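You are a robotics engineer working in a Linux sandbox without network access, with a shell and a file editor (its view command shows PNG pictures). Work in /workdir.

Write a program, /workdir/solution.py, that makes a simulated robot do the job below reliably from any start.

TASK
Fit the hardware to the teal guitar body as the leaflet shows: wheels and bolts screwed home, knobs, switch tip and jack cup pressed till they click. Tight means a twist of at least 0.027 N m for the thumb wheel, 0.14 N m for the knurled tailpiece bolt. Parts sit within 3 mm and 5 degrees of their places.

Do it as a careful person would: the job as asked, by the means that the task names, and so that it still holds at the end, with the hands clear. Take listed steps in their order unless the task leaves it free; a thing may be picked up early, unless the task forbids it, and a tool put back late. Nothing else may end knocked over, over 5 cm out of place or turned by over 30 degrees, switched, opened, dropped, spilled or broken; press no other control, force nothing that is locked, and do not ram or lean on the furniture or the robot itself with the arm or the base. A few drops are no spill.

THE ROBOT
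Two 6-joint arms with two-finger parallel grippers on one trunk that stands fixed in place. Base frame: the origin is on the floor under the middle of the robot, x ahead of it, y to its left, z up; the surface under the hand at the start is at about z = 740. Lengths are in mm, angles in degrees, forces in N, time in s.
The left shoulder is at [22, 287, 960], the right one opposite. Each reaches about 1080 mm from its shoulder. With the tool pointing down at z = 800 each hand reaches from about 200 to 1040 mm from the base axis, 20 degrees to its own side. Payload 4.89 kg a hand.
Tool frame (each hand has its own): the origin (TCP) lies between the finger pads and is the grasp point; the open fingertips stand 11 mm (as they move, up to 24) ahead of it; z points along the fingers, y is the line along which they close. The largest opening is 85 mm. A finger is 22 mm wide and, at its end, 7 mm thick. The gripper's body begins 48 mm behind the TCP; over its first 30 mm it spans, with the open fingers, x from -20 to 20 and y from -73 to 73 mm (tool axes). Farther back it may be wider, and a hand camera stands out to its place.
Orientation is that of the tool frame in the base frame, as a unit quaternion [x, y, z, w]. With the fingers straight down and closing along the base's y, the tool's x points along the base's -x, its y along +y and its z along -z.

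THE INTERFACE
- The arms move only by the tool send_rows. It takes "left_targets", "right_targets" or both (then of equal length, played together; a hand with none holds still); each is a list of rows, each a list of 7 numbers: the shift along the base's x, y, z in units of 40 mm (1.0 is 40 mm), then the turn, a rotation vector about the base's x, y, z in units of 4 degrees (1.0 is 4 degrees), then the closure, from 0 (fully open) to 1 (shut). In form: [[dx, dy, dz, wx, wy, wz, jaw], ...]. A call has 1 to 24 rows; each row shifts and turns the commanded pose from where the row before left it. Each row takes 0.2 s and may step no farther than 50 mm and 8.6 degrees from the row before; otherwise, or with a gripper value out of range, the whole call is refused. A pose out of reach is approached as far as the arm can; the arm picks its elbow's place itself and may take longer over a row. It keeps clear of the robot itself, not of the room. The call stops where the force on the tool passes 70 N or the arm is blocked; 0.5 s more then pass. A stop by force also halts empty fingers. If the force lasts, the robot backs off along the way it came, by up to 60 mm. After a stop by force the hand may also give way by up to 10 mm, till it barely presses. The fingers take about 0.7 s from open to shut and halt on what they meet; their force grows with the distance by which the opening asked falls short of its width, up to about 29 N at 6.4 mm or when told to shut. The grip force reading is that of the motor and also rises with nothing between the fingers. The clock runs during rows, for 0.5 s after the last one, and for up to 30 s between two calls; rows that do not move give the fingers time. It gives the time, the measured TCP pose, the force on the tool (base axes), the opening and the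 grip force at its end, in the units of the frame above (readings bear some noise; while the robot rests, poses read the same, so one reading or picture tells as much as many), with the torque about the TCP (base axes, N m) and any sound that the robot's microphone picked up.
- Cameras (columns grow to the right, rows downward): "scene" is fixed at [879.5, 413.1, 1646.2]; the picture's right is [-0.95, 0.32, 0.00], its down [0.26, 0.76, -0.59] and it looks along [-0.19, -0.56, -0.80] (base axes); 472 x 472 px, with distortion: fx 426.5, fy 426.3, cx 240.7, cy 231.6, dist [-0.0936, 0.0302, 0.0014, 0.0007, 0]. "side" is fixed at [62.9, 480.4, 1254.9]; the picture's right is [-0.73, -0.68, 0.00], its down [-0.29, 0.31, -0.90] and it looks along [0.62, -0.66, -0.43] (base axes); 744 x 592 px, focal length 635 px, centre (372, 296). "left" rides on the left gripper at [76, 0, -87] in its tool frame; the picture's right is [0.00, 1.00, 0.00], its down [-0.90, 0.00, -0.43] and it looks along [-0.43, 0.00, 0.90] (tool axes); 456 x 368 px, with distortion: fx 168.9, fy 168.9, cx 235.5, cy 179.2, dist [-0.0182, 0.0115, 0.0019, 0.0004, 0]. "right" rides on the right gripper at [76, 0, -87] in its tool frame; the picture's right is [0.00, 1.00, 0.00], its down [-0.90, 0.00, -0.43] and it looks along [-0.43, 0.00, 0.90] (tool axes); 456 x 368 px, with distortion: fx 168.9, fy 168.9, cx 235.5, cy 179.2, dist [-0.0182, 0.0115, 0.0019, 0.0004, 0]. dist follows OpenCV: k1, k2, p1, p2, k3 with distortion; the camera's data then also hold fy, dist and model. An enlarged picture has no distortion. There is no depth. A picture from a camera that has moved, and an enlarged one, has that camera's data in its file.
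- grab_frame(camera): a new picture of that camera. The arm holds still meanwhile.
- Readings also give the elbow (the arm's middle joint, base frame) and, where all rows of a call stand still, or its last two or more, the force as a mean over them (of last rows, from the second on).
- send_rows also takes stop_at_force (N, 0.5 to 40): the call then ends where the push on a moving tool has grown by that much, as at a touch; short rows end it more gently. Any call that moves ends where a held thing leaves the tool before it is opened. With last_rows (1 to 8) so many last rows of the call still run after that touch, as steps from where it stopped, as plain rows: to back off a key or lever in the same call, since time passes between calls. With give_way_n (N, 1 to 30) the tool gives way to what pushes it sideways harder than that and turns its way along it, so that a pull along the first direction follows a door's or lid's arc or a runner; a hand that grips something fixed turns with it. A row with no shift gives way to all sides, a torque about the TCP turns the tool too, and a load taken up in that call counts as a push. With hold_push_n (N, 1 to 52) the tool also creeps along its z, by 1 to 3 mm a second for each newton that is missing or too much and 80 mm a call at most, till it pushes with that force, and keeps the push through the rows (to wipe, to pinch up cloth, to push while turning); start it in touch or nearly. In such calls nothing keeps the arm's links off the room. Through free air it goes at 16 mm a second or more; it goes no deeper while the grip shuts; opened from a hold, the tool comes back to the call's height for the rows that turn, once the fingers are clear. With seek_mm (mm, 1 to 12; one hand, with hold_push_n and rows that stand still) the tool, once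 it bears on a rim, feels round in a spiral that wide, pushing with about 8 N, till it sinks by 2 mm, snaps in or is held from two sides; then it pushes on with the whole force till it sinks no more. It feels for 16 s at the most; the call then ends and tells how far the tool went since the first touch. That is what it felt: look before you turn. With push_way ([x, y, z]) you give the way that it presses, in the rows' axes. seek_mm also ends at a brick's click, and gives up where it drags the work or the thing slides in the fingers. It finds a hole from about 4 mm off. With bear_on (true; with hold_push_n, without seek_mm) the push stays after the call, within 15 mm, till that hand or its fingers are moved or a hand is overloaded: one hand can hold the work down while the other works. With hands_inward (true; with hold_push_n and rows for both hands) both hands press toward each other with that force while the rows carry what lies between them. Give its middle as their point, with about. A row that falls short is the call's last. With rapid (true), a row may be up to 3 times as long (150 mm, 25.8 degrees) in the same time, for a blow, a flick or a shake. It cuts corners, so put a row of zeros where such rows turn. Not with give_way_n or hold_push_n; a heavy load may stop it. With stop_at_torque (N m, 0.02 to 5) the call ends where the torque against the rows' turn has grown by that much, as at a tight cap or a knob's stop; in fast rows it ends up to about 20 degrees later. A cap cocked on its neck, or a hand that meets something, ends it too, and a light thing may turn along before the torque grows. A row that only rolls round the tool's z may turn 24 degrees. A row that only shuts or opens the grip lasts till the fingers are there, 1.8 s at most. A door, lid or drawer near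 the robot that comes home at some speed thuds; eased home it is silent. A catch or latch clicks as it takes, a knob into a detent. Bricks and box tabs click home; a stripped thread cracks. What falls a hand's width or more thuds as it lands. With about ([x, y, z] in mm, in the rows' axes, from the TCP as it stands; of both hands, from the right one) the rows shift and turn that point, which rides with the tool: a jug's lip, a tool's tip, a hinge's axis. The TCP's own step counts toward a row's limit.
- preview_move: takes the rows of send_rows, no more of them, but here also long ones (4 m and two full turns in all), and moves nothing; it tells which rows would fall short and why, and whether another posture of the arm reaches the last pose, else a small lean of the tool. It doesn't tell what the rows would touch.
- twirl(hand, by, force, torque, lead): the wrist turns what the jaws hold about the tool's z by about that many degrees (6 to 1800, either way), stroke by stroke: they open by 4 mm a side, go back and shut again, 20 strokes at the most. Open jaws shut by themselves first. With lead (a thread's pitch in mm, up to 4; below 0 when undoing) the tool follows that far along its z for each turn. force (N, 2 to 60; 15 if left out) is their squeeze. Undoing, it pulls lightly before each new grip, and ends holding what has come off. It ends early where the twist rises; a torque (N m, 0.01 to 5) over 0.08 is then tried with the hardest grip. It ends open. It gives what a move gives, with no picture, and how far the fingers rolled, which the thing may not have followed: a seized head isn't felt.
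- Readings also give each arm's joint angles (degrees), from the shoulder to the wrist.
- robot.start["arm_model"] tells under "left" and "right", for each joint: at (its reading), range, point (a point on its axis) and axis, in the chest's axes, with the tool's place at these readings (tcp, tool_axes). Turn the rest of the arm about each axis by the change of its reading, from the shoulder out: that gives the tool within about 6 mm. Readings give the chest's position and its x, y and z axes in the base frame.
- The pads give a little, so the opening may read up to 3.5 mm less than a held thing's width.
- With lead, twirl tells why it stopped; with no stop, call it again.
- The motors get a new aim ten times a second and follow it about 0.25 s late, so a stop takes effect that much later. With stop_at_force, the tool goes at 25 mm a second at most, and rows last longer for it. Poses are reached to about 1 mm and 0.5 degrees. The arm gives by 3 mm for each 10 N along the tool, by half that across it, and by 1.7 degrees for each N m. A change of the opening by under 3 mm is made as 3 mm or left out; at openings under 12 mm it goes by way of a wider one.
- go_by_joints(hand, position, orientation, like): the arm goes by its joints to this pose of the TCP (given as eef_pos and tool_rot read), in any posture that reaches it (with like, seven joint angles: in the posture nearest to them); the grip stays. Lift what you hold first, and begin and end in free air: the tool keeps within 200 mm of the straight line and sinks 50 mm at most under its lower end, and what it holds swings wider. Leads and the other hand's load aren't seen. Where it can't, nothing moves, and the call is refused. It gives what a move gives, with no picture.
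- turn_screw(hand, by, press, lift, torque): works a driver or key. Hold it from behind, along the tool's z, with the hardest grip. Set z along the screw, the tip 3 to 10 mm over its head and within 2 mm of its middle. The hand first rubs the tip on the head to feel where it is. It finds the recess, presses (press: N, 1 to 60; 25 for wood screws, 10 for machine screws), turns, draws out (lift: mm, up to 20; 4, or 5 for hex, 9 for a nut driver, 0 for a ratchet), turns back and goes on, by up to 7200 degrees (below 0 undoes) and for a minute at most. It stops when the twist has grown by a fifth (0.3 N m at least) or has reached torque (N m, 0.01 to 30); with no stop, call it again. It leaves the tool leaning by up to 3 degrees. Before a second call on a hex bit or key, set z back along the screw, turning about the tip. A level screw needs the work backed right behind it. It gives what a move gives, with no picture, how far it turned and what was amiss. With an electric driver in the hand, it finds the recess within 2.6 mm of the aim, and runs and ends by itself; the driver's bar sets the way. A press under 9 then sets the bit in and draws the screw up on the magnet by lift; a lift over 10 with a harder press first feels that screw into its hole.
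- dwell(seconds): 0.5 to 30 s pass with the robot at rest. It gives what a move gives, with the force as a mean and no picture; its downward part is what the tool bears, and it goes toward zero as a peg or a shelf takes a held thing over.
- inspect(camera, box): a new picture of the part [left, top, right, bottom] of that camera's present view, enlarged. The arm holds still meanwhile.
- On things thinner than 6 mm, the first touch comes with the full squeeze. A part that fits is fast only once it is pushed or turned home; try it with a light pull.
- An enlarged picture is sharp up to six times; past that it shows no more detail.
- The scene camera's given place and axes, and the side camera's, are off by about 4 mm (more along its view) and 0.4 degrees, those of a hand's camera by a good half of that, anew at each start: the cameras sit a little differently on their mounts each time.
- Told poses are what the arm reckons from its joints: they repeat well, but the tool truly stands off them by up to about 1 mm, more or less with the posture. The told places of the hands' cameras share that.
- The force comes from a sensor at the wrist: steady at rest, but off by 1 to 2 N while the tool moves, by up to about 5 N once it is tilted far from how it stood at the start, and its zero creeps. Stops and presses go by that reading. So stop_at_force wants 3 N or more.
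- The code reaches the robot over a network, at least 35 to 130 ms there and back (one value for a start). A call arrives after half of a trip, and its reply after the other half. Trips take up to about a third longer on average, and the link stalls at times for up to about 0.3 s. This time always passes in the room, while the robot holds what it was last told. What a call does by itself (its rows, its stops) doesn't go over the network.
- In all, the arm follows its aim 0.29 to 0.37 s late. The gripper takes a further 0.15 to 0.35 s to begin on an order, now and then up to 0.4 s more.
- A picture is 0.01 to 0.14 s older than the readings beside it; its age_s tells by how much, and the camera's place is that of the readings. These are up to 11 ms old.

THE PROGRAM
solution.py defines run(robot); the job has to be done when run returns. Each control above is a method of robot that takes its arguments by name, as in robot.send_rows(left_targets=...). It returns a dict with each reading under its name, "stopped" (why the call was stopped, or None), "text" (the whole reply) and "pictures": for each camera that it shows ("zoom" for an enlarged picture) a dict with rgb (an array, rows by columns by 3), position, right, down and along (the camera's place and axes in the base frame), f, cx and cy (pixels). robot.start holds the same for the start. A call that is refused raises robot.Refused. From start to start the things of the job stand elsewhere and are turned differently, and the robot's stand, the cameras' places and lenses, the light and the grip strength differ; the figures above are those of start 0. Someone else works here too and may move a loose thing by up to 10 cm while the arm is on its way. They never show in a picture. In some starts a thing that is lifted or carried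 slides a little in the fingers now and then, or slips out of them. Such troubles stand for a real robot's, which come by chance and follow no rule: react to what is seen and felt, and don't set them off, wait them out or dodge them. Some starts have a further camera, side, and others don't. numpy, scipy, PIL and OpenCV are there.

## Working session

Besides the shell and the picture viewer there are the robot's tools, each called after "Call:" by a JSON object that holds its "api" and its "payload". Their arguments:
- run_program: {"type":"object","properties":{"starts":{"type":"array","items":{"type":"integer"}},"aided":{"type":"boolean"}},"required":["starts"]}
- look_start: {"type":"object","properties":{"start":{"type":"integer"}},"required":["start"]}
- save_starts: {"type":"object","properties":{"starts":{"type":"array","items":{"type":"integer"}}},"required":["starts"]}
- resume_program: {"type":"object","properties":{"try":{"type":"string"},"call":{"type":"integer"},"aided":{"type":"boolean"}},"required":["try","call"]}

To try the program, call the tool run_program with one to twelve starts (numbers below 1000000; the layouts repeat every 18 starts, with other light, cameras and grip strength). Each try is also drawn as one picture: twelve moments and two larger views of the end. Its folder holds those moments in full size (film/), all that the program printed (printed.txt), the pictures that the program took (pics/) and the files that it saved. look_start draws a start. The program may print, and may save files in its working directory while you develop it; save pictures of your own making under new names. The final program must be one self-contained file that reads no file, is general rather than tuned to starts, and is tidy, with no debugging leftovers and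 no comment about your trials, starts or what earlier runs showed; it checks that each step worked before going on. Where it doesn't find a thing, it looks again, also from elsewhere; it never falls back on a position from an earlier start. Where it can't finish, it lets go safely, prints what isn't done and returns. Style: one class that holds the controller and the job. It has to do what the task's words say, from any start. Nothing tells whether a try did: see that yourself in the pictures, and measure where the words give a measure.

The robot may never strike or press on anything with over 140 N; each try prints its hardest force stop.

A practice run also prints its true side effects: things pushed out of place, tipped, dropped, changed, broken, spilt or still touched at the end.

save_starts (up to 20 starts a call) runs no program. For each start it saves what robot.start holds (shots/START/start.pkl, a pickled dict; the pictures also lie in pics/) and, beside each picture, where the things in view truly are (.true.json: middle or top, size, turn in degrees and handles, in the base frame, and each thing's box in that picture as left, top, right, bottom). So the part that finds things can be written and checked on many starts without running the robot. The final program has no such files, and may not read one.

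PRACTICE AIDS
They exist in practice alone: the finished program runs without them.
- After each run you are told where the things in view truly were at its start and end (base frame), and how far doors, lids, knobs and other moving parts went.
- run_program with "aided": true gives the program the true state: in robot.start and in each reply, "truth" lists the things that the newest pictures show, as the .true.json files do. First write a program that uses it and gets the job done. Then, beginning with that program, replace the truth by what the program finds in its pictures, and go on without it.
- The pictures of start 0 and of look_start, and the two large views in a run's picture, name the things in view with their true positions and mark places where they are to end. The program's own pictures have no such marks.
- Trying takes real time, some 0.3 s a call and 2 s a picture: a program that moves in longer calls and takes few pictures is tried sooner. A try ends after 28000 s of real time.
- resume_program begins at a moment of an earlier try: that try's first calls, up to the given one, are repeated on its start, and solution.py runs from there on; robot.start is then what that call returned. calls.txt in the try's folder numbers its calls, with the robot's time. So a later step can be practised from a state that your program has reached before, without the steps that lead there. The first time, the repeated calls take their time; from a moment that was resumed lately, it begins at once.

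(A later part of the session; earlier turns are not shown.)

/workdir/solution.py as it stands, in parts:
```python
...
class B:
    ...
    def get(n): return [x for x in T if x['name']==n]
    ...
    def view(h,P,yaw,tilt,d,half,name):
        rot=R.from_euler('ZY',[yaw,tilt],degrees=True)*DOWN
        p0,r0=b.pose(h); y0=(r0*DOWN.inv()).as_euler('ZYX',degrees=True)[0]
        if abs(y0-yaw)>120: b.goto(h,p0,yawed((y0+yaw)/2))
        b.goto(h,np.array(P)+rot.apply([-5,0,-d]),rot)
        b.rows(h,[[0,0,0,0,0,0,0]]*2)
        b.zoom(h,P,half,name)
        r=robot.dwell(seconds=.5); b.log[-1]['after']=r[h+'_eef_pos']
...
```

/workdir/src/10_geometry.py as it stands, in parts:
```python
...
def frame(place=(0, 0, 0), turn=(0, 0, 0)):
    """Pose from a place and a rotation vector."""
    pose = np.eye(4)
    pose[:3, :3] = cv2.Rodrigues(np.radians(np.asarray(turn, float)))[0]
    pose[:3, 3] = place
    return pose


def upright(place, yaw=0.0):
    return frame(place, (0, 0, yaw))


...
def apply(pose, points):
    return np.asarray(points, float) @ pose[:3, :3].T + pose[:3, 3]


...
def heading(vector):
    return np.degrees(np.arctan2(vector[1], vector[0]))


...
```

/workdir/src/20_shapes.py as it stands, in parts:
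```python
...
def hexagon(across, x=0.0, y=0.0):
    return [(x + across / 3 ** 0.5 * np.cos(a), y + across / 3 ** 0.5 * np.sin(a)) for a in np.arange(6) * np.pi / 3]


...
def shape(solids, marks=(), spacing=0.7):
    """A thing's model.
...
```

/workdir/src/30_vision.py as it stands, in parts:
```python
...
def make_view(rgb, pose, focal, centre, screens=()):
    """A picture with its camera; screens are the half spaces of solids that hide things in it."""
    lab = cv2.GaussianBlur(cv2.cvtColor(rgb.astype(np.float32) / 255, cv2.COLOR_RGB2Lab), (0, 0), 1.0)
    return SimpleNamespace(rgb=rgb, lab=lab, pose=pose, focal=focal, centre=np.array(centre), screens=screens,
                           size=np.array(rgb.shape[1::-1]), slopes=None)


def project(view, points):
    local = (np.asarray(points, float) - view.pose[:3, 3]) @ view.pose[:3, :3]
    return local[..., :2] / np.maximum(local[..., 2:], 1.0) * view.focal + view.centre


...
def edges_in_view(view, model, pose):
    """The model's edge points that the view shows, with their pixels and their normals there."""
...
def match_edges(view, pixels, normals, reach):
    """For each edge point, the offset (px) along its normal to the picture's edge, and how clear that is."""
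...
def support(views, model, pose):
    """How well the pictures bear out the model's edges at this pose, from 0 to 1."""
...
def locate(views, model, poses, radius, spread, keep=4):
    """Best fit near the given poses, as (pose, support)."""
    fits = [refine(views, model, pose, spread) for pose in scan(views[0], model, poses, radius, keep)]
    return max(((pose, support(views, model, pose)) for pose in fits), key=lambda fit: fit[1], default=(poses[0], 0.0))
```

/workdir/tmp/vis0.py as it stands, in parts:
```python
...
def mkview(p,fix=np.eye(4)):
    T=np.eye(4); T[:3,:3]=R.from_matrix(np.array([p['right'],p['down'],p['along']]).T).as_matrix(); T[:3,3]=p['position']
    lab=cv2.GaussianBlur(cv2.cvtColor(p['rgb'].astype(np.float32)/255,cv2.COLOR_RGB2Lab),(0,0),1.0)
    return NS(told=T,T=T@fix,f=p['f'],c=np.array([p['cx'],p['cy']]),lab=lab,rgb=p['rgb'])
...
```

View /workdir/tmp/a.png

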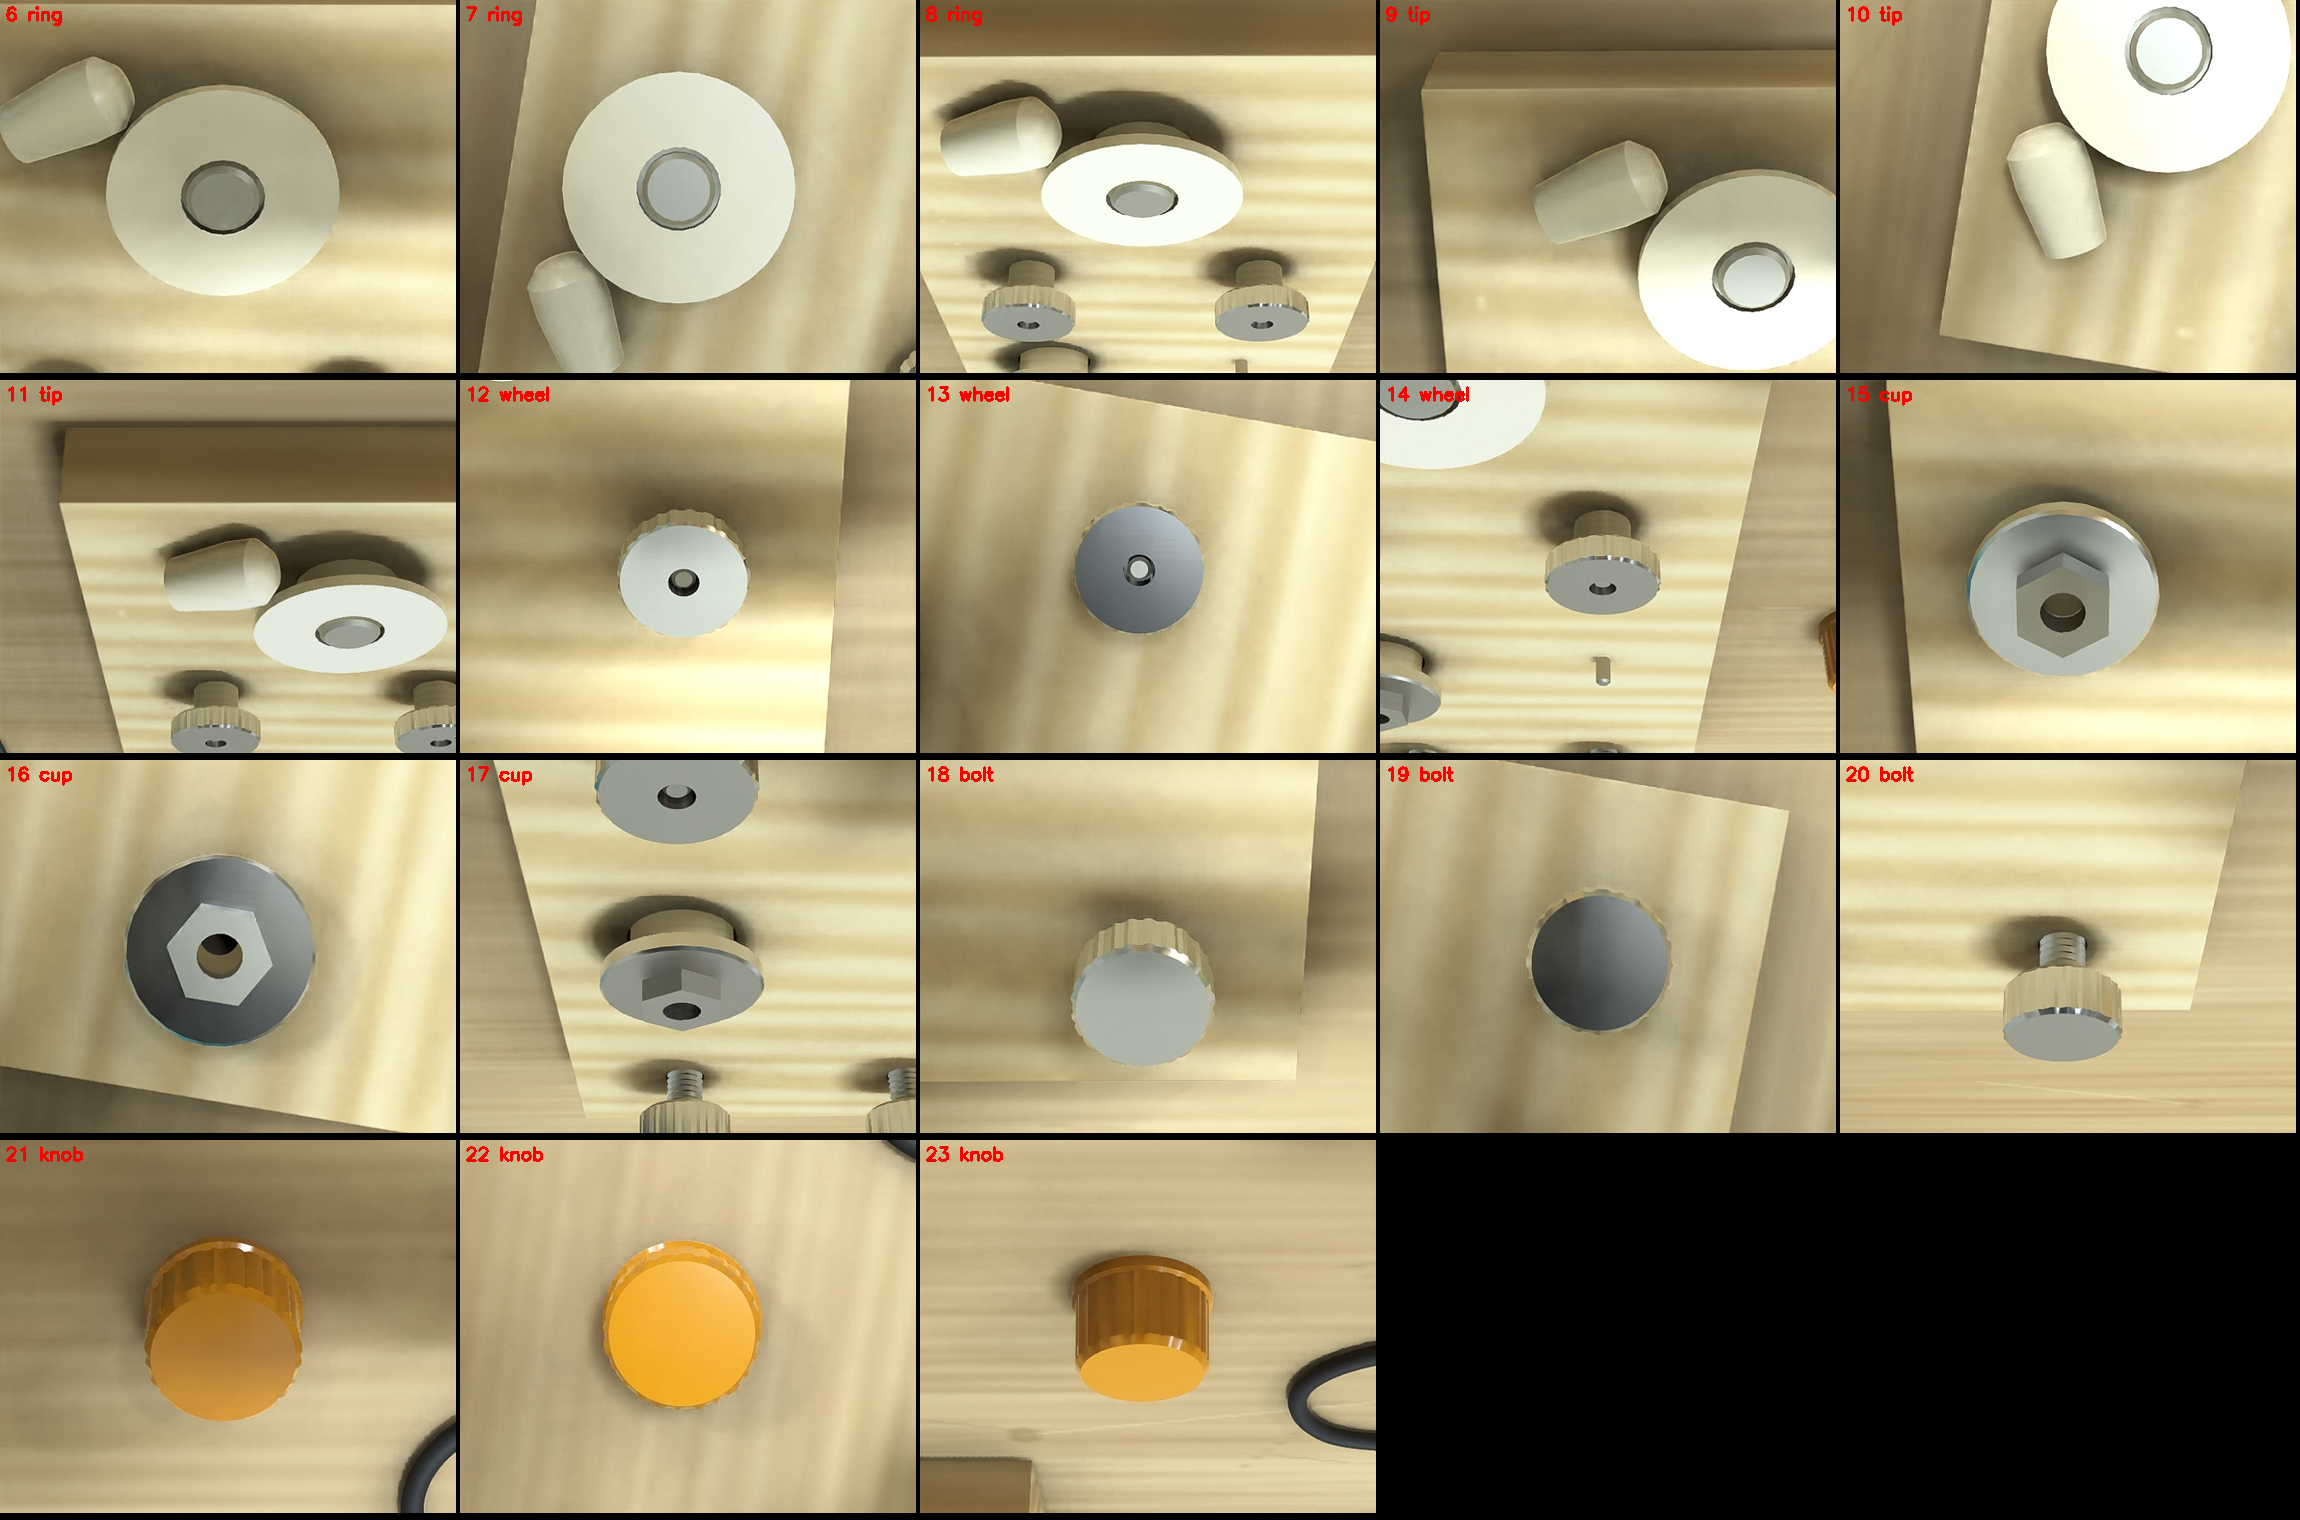

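```bash
cd /workdir; cat > tmp/lib.py <<'E'
import glob,pickle,sys
for f in sorted(glob.glob('/workdir/src/[123]*.py')): exec(open(f).read())
np.set_printoptions(suppress=True,linewidth=200,precision=2)
def draw(view,model,pose,im=None,k=2,col=(255,0,0)):
    if im is None: im=cv2.resize(view.rgb,None,fx=k,fy=k,interpolation=cv2.INTER_CUBIC)
    _,px,_=edges_in_view(view,model,pose)
    for u,v in px: cv2.circle(im,(int(round(((u+.5)*k-.5)*16)),int(round(((v+.5)*k-.5)*16))),14,col,-1,cv2.LINE_AA,4)
    return im
def sheet(ims,path,n=4):
    h=max(i.shape[0] for i in ims); w=max(i.shape[1] for i in ims)
    ims=[np.pad(i,((0,h-i.shape[0]),(0,w-i.shape[1]),(0,0))) for i in ims]
    while len(ims)%n: ims.append(np.zeros_like(ims[0]))
    cv2.imwrite(path,np.vstack([np.hstack(ims[k:k+n]) for k in range(0,len(ims),n)])[...,::-1])
E
cat > tmp/cal1.py <<'E'
exec(open('/workdir/tmp/lib.py').read())
L=pickle.load(open('runs/007_start4/log.pkl','rb'))
def told(e):
    p=e['pic']; T=np.eye(4); T[:3,:3]=Rotation.from_matrix(np.array([p['right'],p['down'],p['along']]).T).as_matrix(); T[:3,3]=e['pos']; return T
for e in L[:6]+L[24:30]:
    T=told(e); print(e['hand'],np.array(e['after'])-e['pos'],T[:3,:3].T@(e['pic']['position']-e['pos']))
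JACK=shape([],[(dot(),9.55,0)])
fixes={}
for h,es in(('left',L[:6]),('right',L[24:30])):
    m0=np.mean([told(e)[:3,:3].T@(e['pic']['position']-e['pos']) for e in es],0)
    obs=[]
    for e in es:
        p=e['pic']; v=make_view(p['rgb'],told(e)@frame(m0),p['f'],(p['cx'],p['cy']))
        pose,s=locate([v],JACK,[frame(e['aim'])],8,[5,5,3,0,0,0]); print(pose[:3,3],round(s,2))
        loc,px,n=edges_in_view(v,JACK,pose); o,c=match_edges(v,px,n,2); obs.append((v,v.pose.copy(),loc,px+n*o[:,None],n,c))
    def res(x,per=False):
        out=[]
        for v,T,loc,q,n,c in obs:
            v.pose=T@frame(x[:3],x[3:6]); r=((project(v,loc*x[9]/9.55+x[6:9])-q)*n).sum(1); out.append(r*c)
            if per: print('  px off',2*(n*r[:,None]).mean(0),'rad',r.mean().round(2))
        return np.r_[np.concatenate(out),x[:3]/2,x[3:6]/.2]
    s=least_squares(res,np.r_[np.zeros(6),es[0]['aim'],9.55],loss='soft_l1'); print(h,s.x); res(s.x,True)
    fixes[h]=frame(m0)@frame(s.x[:3],s.x[3:6])
pickle.dump(fixes,open('tmp/fix4.pkl','wb'))
E
python3 tmp/cal1.py
```

```text
left [0. 0. 0.] [  -0.4   -31.2  -110.77]
left [0. 0. 0.] [   0.24  -31.3  -110.89]
left [0. 0. 0.] [  -0.26  -30.63 -110.41]
left [0. 0. 0.] [  -0.61  -31.58 -110.84]
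left [0.  0.  0.1] [  -0.52  -31.42 -110.79]
left [0. 0. 0.] [  -0.46  -31.26 -110.79]
right [0.1 0.  0.1] [   0.32  -30.68 -110.66]
right [-0.1  0.   0. ] [  -0.14  -30.52 -110.42]
right [0. 0. 0.] [   0.16  -31.52 -110.93]
right [0. 0. 0.] [   0.44  -30.82 -110.84]
right [0. 0. 0.] [   0.29  -30.3  -110.82]
right [-0.1  0.   0. ] [   0.52  -30.37 -110.75]
[668.43 -93.1  781.02] 0.94
[668.15 -90.14 782.74] 0.95
[664.41 -94.66 781.04] 0.99
[670.39 -93.34 782.46] 1.0
[666.44 -93.25 780.8 ] 0.92
[668.43 -93.45 780.27] 0.97
left [  1.71  -1.6   -5.98  -0.25   0.16  -0.03 665.48 -91.13 785.28   9.62]
  px off [-0.96  0.22] rad -0.16
  px off [0.23 0.92] rad 0.67
  px off [0.63 0.18] rad -0.05
  px off [ 0.   -0.79] rad -0.16
  px off [-0.13 -0.86] rad 0.02
  px off [-0.04  0.41] rad -0.43
[664.13 -91.39 787.88] 0.96
[663.98 -93.08 789.46] 0.94
[665.06 -91.1  788.19] 0.99
[663.34 -91.53 786.6 ] 0.99
[665.36 -91.4  788.97] 0.98
[664.1  -91.38 786.69] 0.98
right [ -0.38   0.1    7.91   0.22  -0.03   0.03 664.82 -91.96 784.97   9.27]
  px off [-0.33  0.51] rad -0.36
  px off [ 0.6  -0.44] rad 0.47
  px off [-0.18 -0.67] rad -0.23
  px off [0.52 0.6 ] rad -0.28
  px off [-0.41  0.39] rad 0.14
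  px off [-0.2  -0.28] rad 0.1
```

View /workdir/tmp/b.png

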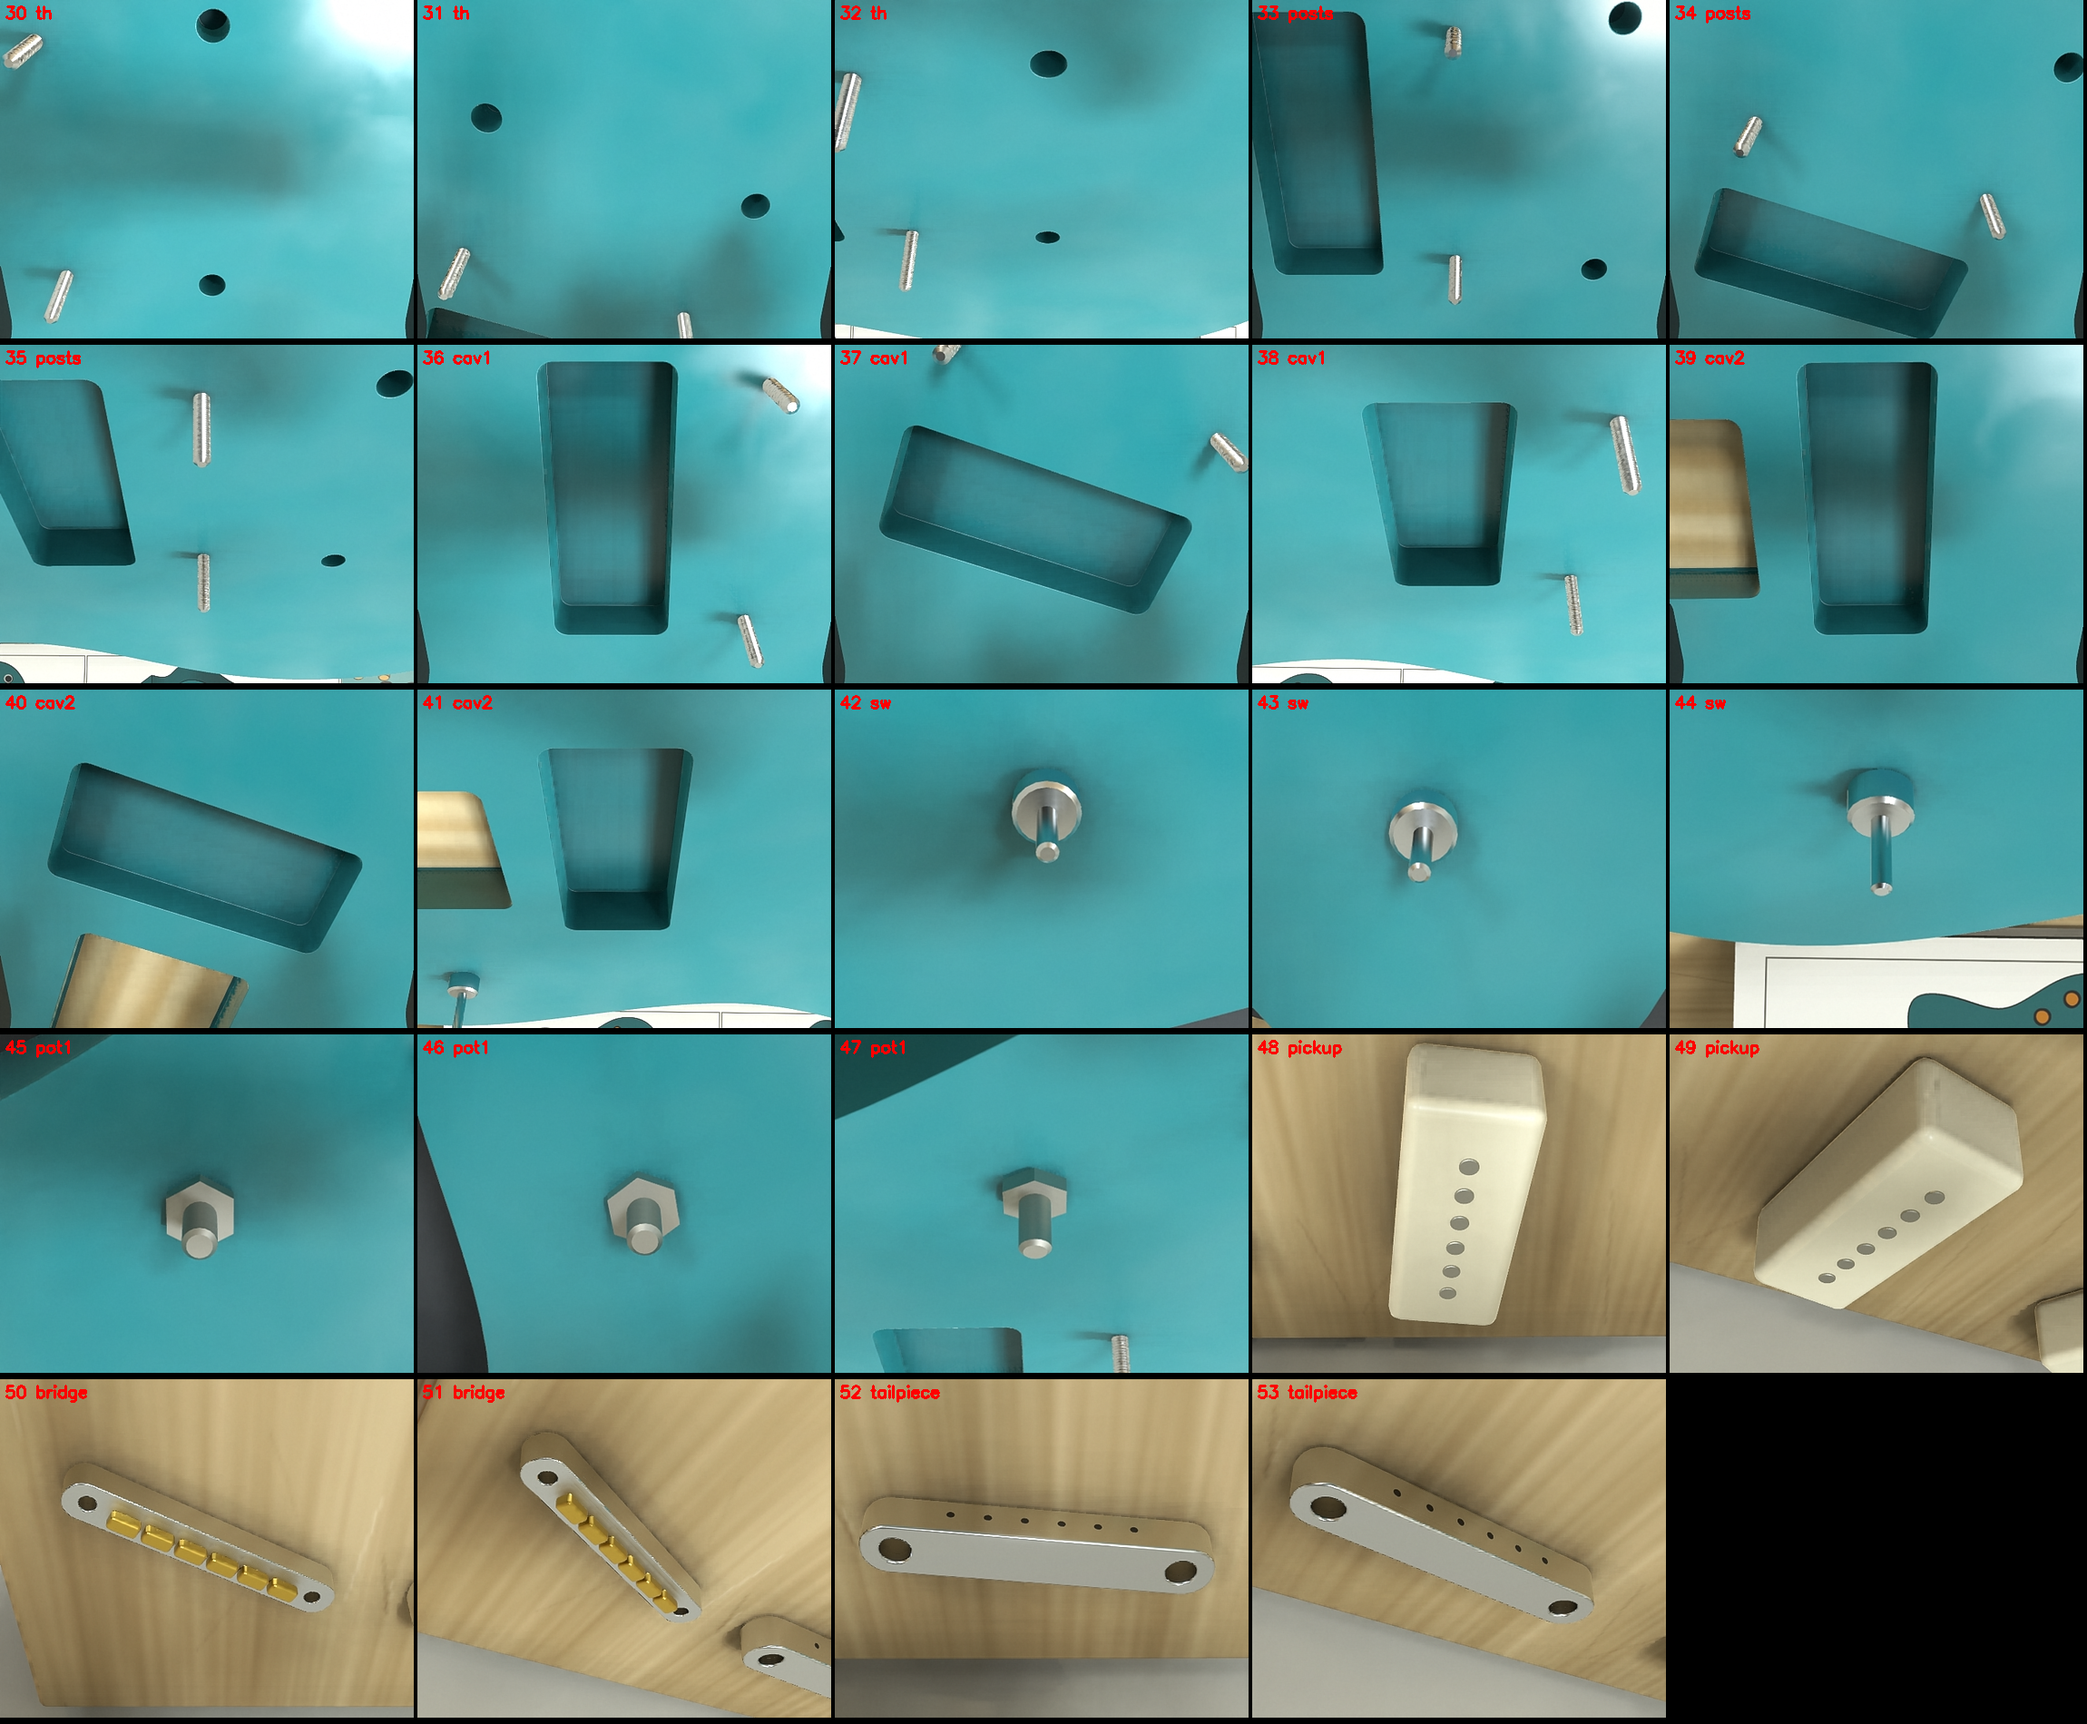

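```bash
cd /workdir; cat > tmp/cal2.py <<'E'
exec(open('/workdir/tmp/lib.py').read())
L=pickle.load(open('runs/007_start4/log.pkl','rb'))
def told(e,mode):
    p=e['pic']; T=np.eye(4); T[:3,:3]=Rotation.from_matrix(np.array([p['right'],p['down'],p['along']]).T).as_matrix()
    T[:3,3]=p['position'] if mode else e['pos']+T[:3,:3]@[0,-30.8,-110.7]; return T
C=np.array([710,-272.5,785])
HOLE=shape([],[(dot(),4.3,0)]); JACK=shape([],[(dot(),9.5,0)]); CAV=shape([],[(box(39,14),4.5,0)],1.5)
POST=shape([(dot(),[(2,0,1),(2,18.2,1),(1.2,19,1)])],spacing=.4)
POT=shape([(hexagon(11),[(0,0,0),(0,2.5,1)]),(dot(),[(3,2.5,0),(3,11.4,1),(2.3,12,1)])],spacing=.4)
SW=shape([(dot(),[(5.9,0,0),(5.9,5.2,1),(5.1,6,1)]),(dot(),[(1.8,6,0),(1.8,21.4,1),(1.2,22,1)])],spacing=.4)
F=dict(jack=(JACK,[-45,180,0]),th1=(HOLE,[-41,98,0]),th2=(HOLE,[41,98,0]),cav1=(CAV,[0,12,0]),cav2=(CAV,[0,-86,0]),p1=(POST,[-37,54,0]),p2=(POST,[37,54,0]),pot1=(POT,[-102,34,0]),sw=(SW,[90,-146,0]))
ims=[];obs=[]
for e in L[24:48]:
    p=e['pic']; v=make_view(p['rgb'],told(e,1)@frame([0,0,3]),p['f'],(p['cx'],p['cy'])); im=None
    for k,(m,off) in F.items():
        px=project(v,C+off)
        if (px>25).all() and (px<v.size-25).all():
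            pose,s=locate([v],m,[frame(C+off)],7,[5,5,3,0,0,1 if 'cav' in k else 0]); print(e['name'],k,pose[:3,3]-C,round(s,2))
            im=draw(v,m,pose,im,1)
            if s>.6: obs.append((e,k,project(v,pose[:3,3]+[0,0,dict(p1=9,p2=9,pot1=7,sw=12).get(k,0)]),v))
    ims.append(im)
sheet(ims,'tmp/a.png',5)
names=list(F)
for mode in(0,1):
    def res(x):
        out=[]
        for e,k,px,v in obs:
            v.pose=told(e,mode)@frame(x[:3],x[3:6]); i=6+3*names.index(k); v.focal=e['pic']['f']*(1+x[-1]/100)
            out.append((project(v,C+x[i:i+3])-px)*norm(C+x[i:i+3]-v.pose[:3,3])/v.focal)
        return np.r_[np.ravel(out)/.1,x[:3]/3,x[3:6]/.25,x[-1]/.01]
    s=least_squares(res,np.r_[np.zeros(6),np.ravel([F[k][1] for k in names]),0],loss='soft_l1')
    print(mode,s.x[:6],s.x[-1],np.sqrt(np.mean(s.fun[:-7]**2))*.1,np.median(abs(s.fun[:-7]))*.1)
    for i,k in enumerate(names): print('  ',k,s.x[6+3*i:9+3*i])
    pickle.dump(s.x[:6],open(f'tmp/fix4r{mode}.pkl','wb'))
E
python3 tmp/cal2.py
```

```text
jack jack [-44.94 181.16   0.88] 0.96
jack jack [-45.28 180.22   2.54] 0.95
jack jack [-45.02 181.29   1.05] 0.99
jack jack [-45.27 181.13   0.34] 0.99
jack jack [-44.25 181.13   1.9 ] 0.98
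jack jack [-44.75 181.37   0.38] 0.99
th th1 [-40.62  99.16  -0.75] 0.99
th th2 [42.81 99.23 -1.13] 0.99
th p1 [-36.99  53.09   1.72] 0.81
th p2 [37.91 52.83  0.39] 0.79
th th1 [-41.33  98.63  -0.66] 0.99
th th2 [41.97 98.65 -0.89] 0.99
th p1 [-37.23  50.74   0.24] 0.69
th p2 [37.39 52.79  0.7 ] 1.0
th th1 [-40.53  99.13  -0.82] 0.99
th th2 [42.61 99.08 -0.87] 0.97
th p1 [-37.14  52.57   0.31] 0.81
th p2 [43.51 51.02 -0.9 ] 0.76
posts th2 [42.61 99.93 -1.18] 0.99
posts cav1 [ 0.48 10.29 -0.18] 0.86
posts p1 [-36.79  52.98  -0.2 ] 0.83
posts p2 [38.6  53.04  0.74] 0.81
posts cav1 [ 1.34  8.57 -3.02] 0.9
posts p1 [-37.12  52.32  -0.23] 0.73
posts p2 [37.15 53.29  1.37] 0.81
posts th1 [-40.79  99.64  -0.86] 0.99
posts th2 [42.29 99.52 -0.91] 0.97
posts cav1 [ 0.73 10.   -0.91] 0.92
posts p1 [-37.34  52.83   1.85] 0.78
posts p2 [40.49 52.84  0.16] 0.77
cav1 cav1 [ 0.82 11.12 -1.62] 0.82
cav1 p1 [-36.84  53.55   2.27] 0.84
cav1 p2 [40.16 54.28 -0.58] 0.76
cav1 cav1 [ 1.22  9.74 -2.65] 0.86
cav1 p2 [36.98 53.47  1.53] 0.82
cav1 cav1 [ 1.33 10.82 -1.  ] 0.94
cav1 p1 [-36.32  53.59   1.57] 0.78
cav1 p2 [41.54 54.11  0.21] 0.78
cav2 cav2 [  0.47 -85.15  -0.46] 0.8
cav2 cav2 [  1.14 -86.26  -2.66] 0.86
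cav2 cav2 [  0.97 -84.94  -1.28] 0.9
cav2 sw [  84.57 -147.75    0.11] 0.88
sw sw [  83.81 -146.69   -0.42] 0.75
sw sw [  83.52 -147.69   -0.93] 0.71
sw sw [  81.02 -147.      2.23] 0.68
pot1 pot1 [-97.63  33.16   2.09] 0.55
pot1 pot1 [-97.78  32.92   2.02] 0.56
pot1 p1 [-34.71  53.23  -0.84] 1.0
pot1 pot1 [-97.95  32.86   1.9 ] 0.53
0 [-0.25 -0.72  4.41 -0.13  0.08 -0.07] 0.0001337614567209454 0.2969207748830882 0.09339859719104081
   jack [-45.13 180.77  -0.02]
   th1 [-41.19  98.66  -0.16]
   th2 [40.92 98.82 -0.18]
   cav1 [ 0.33 10.46 -0.4 ]
   cav2 [  0.66 -85.31  -0.7 ]
   p1 [-37.05  52.76  10.45]
   p2 [36.6  52.85 11.03]
   pot1 [-102.74   33.66   -0.41]
   sw [  82.95 -147.07   12.84]
1 [-0.39 -0.66  4.61 -0.06  0.16 -0.08] 4.534592260936547e-05 0.3024644540539923 0.12847035146466929
   jack [-44.85 181.19  -0.56]
   th1 [-40.93  99.06  -0.78]
   th2 [41.4  99.3  -0.89]
   cav1 [ 0.69 10.88 -1.23]
   cav2 [  0.69 -85.04  -1.64]
   p1 [-36.85  53.12   9.77]
   p2 [36.93 53.31 10.42]
   pot1 [-96.42  23.82 -10.49]
   sw [  83.33 -146.76   11.85]
```

```bash
cd /workdir; cat >> tmp/lib.py <<'E'
def told(e,mode=0):
    p=e['pic']; T=np.eye(4); T[:3,:3]=Rotation.from_matrix(np.array([p['right'],p['down'],p['along']]).T).as_matrix()
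    T[:3,3]=p['position'] if mode else e['pos']+T[:3,:3]@[0,-30.8,-110.7]; return T
def vw(e,fix,mode=0):
    p=e['pic']; return make_view(p['rgb'],told(e,mode)@fix,p['f'],(p['cx'],p['cy']))
def paramfit(views,build,x0,sig,pose,spread,reaches=(5,4,3,2,2,2)):
    """coordinate-free fit: model params x, pose, per-view pixel shift"""
    from scipy.spatial import cKDTree
    x=np.array(x0,float); sig=np.array(sig,float); sh=np.zeros((len(views),2)); free=np.flatnonzero(spread); c0=[v.centre.copy() for v in views]
    for reach in reaches:
        m=build(*x); ms=[build(*(x+.02*np.eye(len(x))[k])) for k in range(len(x))]; J=[];O=[];W=[]
        for i,v in enumerate(views):
            v.centre=c0[i]+sh[i]
            loc,px,n=edges_in_view(v,m,pose); o,c=match_edges(v,px,n,reach); cols=[]
            for mk in ms:
                l2,p2,_=edges_in_view(v,mk,pose); d,j=cKDTree(l2).query(loc); g=((p2[j]-px)*n).sum(1)/.02; g[d>.1]=0; cols.append(g)
            for k in free: cols.append(((project(v,apply(pose@frame(*(.01*np.eye(6)[k]).reshape(2,3)),loc))-px)*n).sum(1)*100)
            S=np.zeros((len(px),2*len(views))); S[:,2*i:2*i+2]=n
            J.append(np.c_[np.array(cols).T,S]);O.append(o);W.append(c)
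        J=np.vstack(J);O=np.concatenate(O);W=np.concatenate(W)
        P=np.diag(1/np.r_[sig,np.array(spread)[free],[.5]*sh.size]**2); cur=np.r_[x-x0,np.zeros(len(free)),sh.ravel()]; st=np.zeros(len(cur))
        for _ in range(5):
            w=.3*W/(1+((O-J@st)/(.35*reach))**2)**2; st=np.linalg.solve(J.T*w@J+P,J.T*w@O-P@cur)
        x+=st[:len(x)]; d=np.zeros(6); d[free]=st[len(x):len(x)+len(free)]; pose=pose@frame(*d.reshape(2,3)); sh+=st[len(x)+len(free):].reshape(-1,2)
    return x,pose,sh
E
cat > tmp/cal3.py <<'E'
exec(open('/workdir/tmp/lib.py').read())
L=pickle.load(open('runs/007_start4/log.pkl','rb'))
x=pickle.load(open('tmp/fix4r0.pkl','rb')); fix=frame(x[:3],x[3:])
O=np.array([709.9,-272.5+98.7,784.85]); ims=[]
def go(name,ids,build,x0,sig,p,spread,yaw=0,R=6):
    vs=[vw(L[i],fix) for i in ids]
    pose,s=locate(vs,build(*x0),[upright(p,yaw)],R,spread)
    x,pose,sh=paramfit(vs,build,x0,sig,pose,spread); m=build(*x)
    print(name,x,pose[:3,3]-O,round(heading(pose[:3,0]),2),round(support(vs,m,pose),2),sh.ravel())
    for v in vs[-2:]:
        im=draw(v,m,pose,k=2); c=(project(v,apply(pose,[0,0,8]))*2).astype(int); c=np.clip(c,[230,190],[912-230,746-190]); ims.append(im[c[1]-190:c[1]+190,c[0]-230:c[0]+230])
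go('post',[33,34,35],lambda r,h,r2:shape([(dot(),[(r,0,1),(r,h-.8,0),(r2,h,1)])],spacing=.3),[2,20,1.2],[.3,3,.3],O+[-37,-46,0],[3,3,0,0,0,0])
go('post',[33,34,35],lambda r,h,r2:shape([(dot(),[(r,0,1),(r,h-.8,0),(r2,h,1)])],spacing=.3),[2,20,1.2],[.3,3,.3],O+[37,-46,0],[3,3,0,0,0,0])
go('pot',[45,46,47],lambda a,h0,r,h,r2:shape([(hexagon(a),[(0,0,0),(0,h0,1)]),(dot(),[(r,h0,0),(r,h-.6,1),(r2,h,1)])],spacing=.4),[11,2.5,3,13,2.4],[.5,1,.3,2,.3],O+[-98,-66,0],[3,3,0,0,0,0])
go('sw',[42,43,44],lambda a,h0,a2,r,h,r2:shape([(dot(),[(a,0,0),(a,h0-.8,1),(a2,h0,1)]),(dot(),[(r,h0,0),(r,h-.6,1),(r2,h,1)])],spacing=.4),[5.7,6,4.9,1.8,22,1.2],[.5,2,.3,.3,2,.3],O+[83,-246,0],[3,3,0,0,0,0])
for ids,y in(([36,37,38],-88),([39,40,41],-184)):
    go('cav',ids,lambda a,b,r:shape([],[(box(a-r,b-r),r,0)],1.5),[43.5,18.5,4.5],[1,1,1],O+[0,y,0],[3,3,1,0,0,1])
go('pickup',[48,49],lambda a,b,r,s,rd,h:shape([(box(a-r,b-r),[(r,0,1),(r,25.5,0),(r-.7,27.3,0),(r-2.5,28,0)])],[(dot(x*s),rd,h) for x in np.arange(-2.5,3)],1.),[42.5,17.5,4,10,2.3,28],[.5,.5,1,.5,.3,.3],[800,-593,740],[3,3,1,0,0,3],83)
go('bridge',[50,51],lambda a,r,h,rh,s,sa,sb:shape([(bar(a-r),[(r,0,1),(r,h,1)])]+[(box(sa,sb,x*s),[(0,h,0),(0,13,1)]) for x in np.arange(-2.5,3)],[(dot(x),rh,h) for x in(-37,37)],1.),[44,6.5,9.5,2.6,10.4,4.2,2.5],[.5,.5,1,.3,.5,.5,.5],[565,-589,740],[3,3,1,0,0,3],-30)
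go('tail',[52,53],lambda a,r,h,rh,s:shape([(bar(a-r),[(r,0,1),(r,h,1)])],[(dot(x),rh,h) for x in(-s,s)],1.),[51,9,13,4.6,41],[.5,.5,.3,.3,.5],[680,-618,740],[3,3,1,0,0,3],-6)
sheet(ims,'tmp/a.png',5)
E
python3 tmp/cal3.py
```

```text
post [ 1.97 20.81  1.04] [-36.83 -46.08   0.  ] 0.0 0.89 [-0.03  0.08 -0.17  0.11  0.17  0.05]
post [ 1.99 20.63  1.22] [ 37.21 -45.97   0.  ] 0.0 0.91 [ 0.23  0.17 -0.32  0.29  0.2   0.17]
pot [11.86  3.16  3.02 13.36  2.96] [-97.88 -65.99   0.  ] 0.0 0.79 [ 0.37 -0.22  0.13  0.23 -0.24  0.02]
sw [ 5.96  7.11  5.15  1.74 22.11  1.25] [  83.14 -245.89    0.  ] 0.0 0.8 [ 0.57  0.56 -0.34  0.25 -0.27 -0.45]
cav [42.93 18.01  4.35] [ -0.3  -87.93   0.64] 0.11 0.97 [ 0.14  0.23 -0.11  0.01 -0.02 -0.13]
cav [43.07 18.07  4.38] [   0.08 -183.86    0.14] 0.12 0.93 [ 0.1   0.    0.01 -0.02 -0.09 -0.14]
pickup [42.55 17.51  4.09 10.    2.3  28.  ] [  89.53 -418.65  -44.21] 82.87 0.77 [-0.    0.05  0.03 -0.05]
bridge [44.04  6.49  9.29  2.46 10.39  4.18  2.32] [-145.34 -415.15  -45.77] -29.39 0.77 [ 0.04  0.1  -0.02 -0.1 ]
tail [51.    8.91 13.14  4.5  41.11] [ -30.41 -444.36  -46.11] -6.09 0.86 [-0.02  0.2   0.1  -0.19]
```

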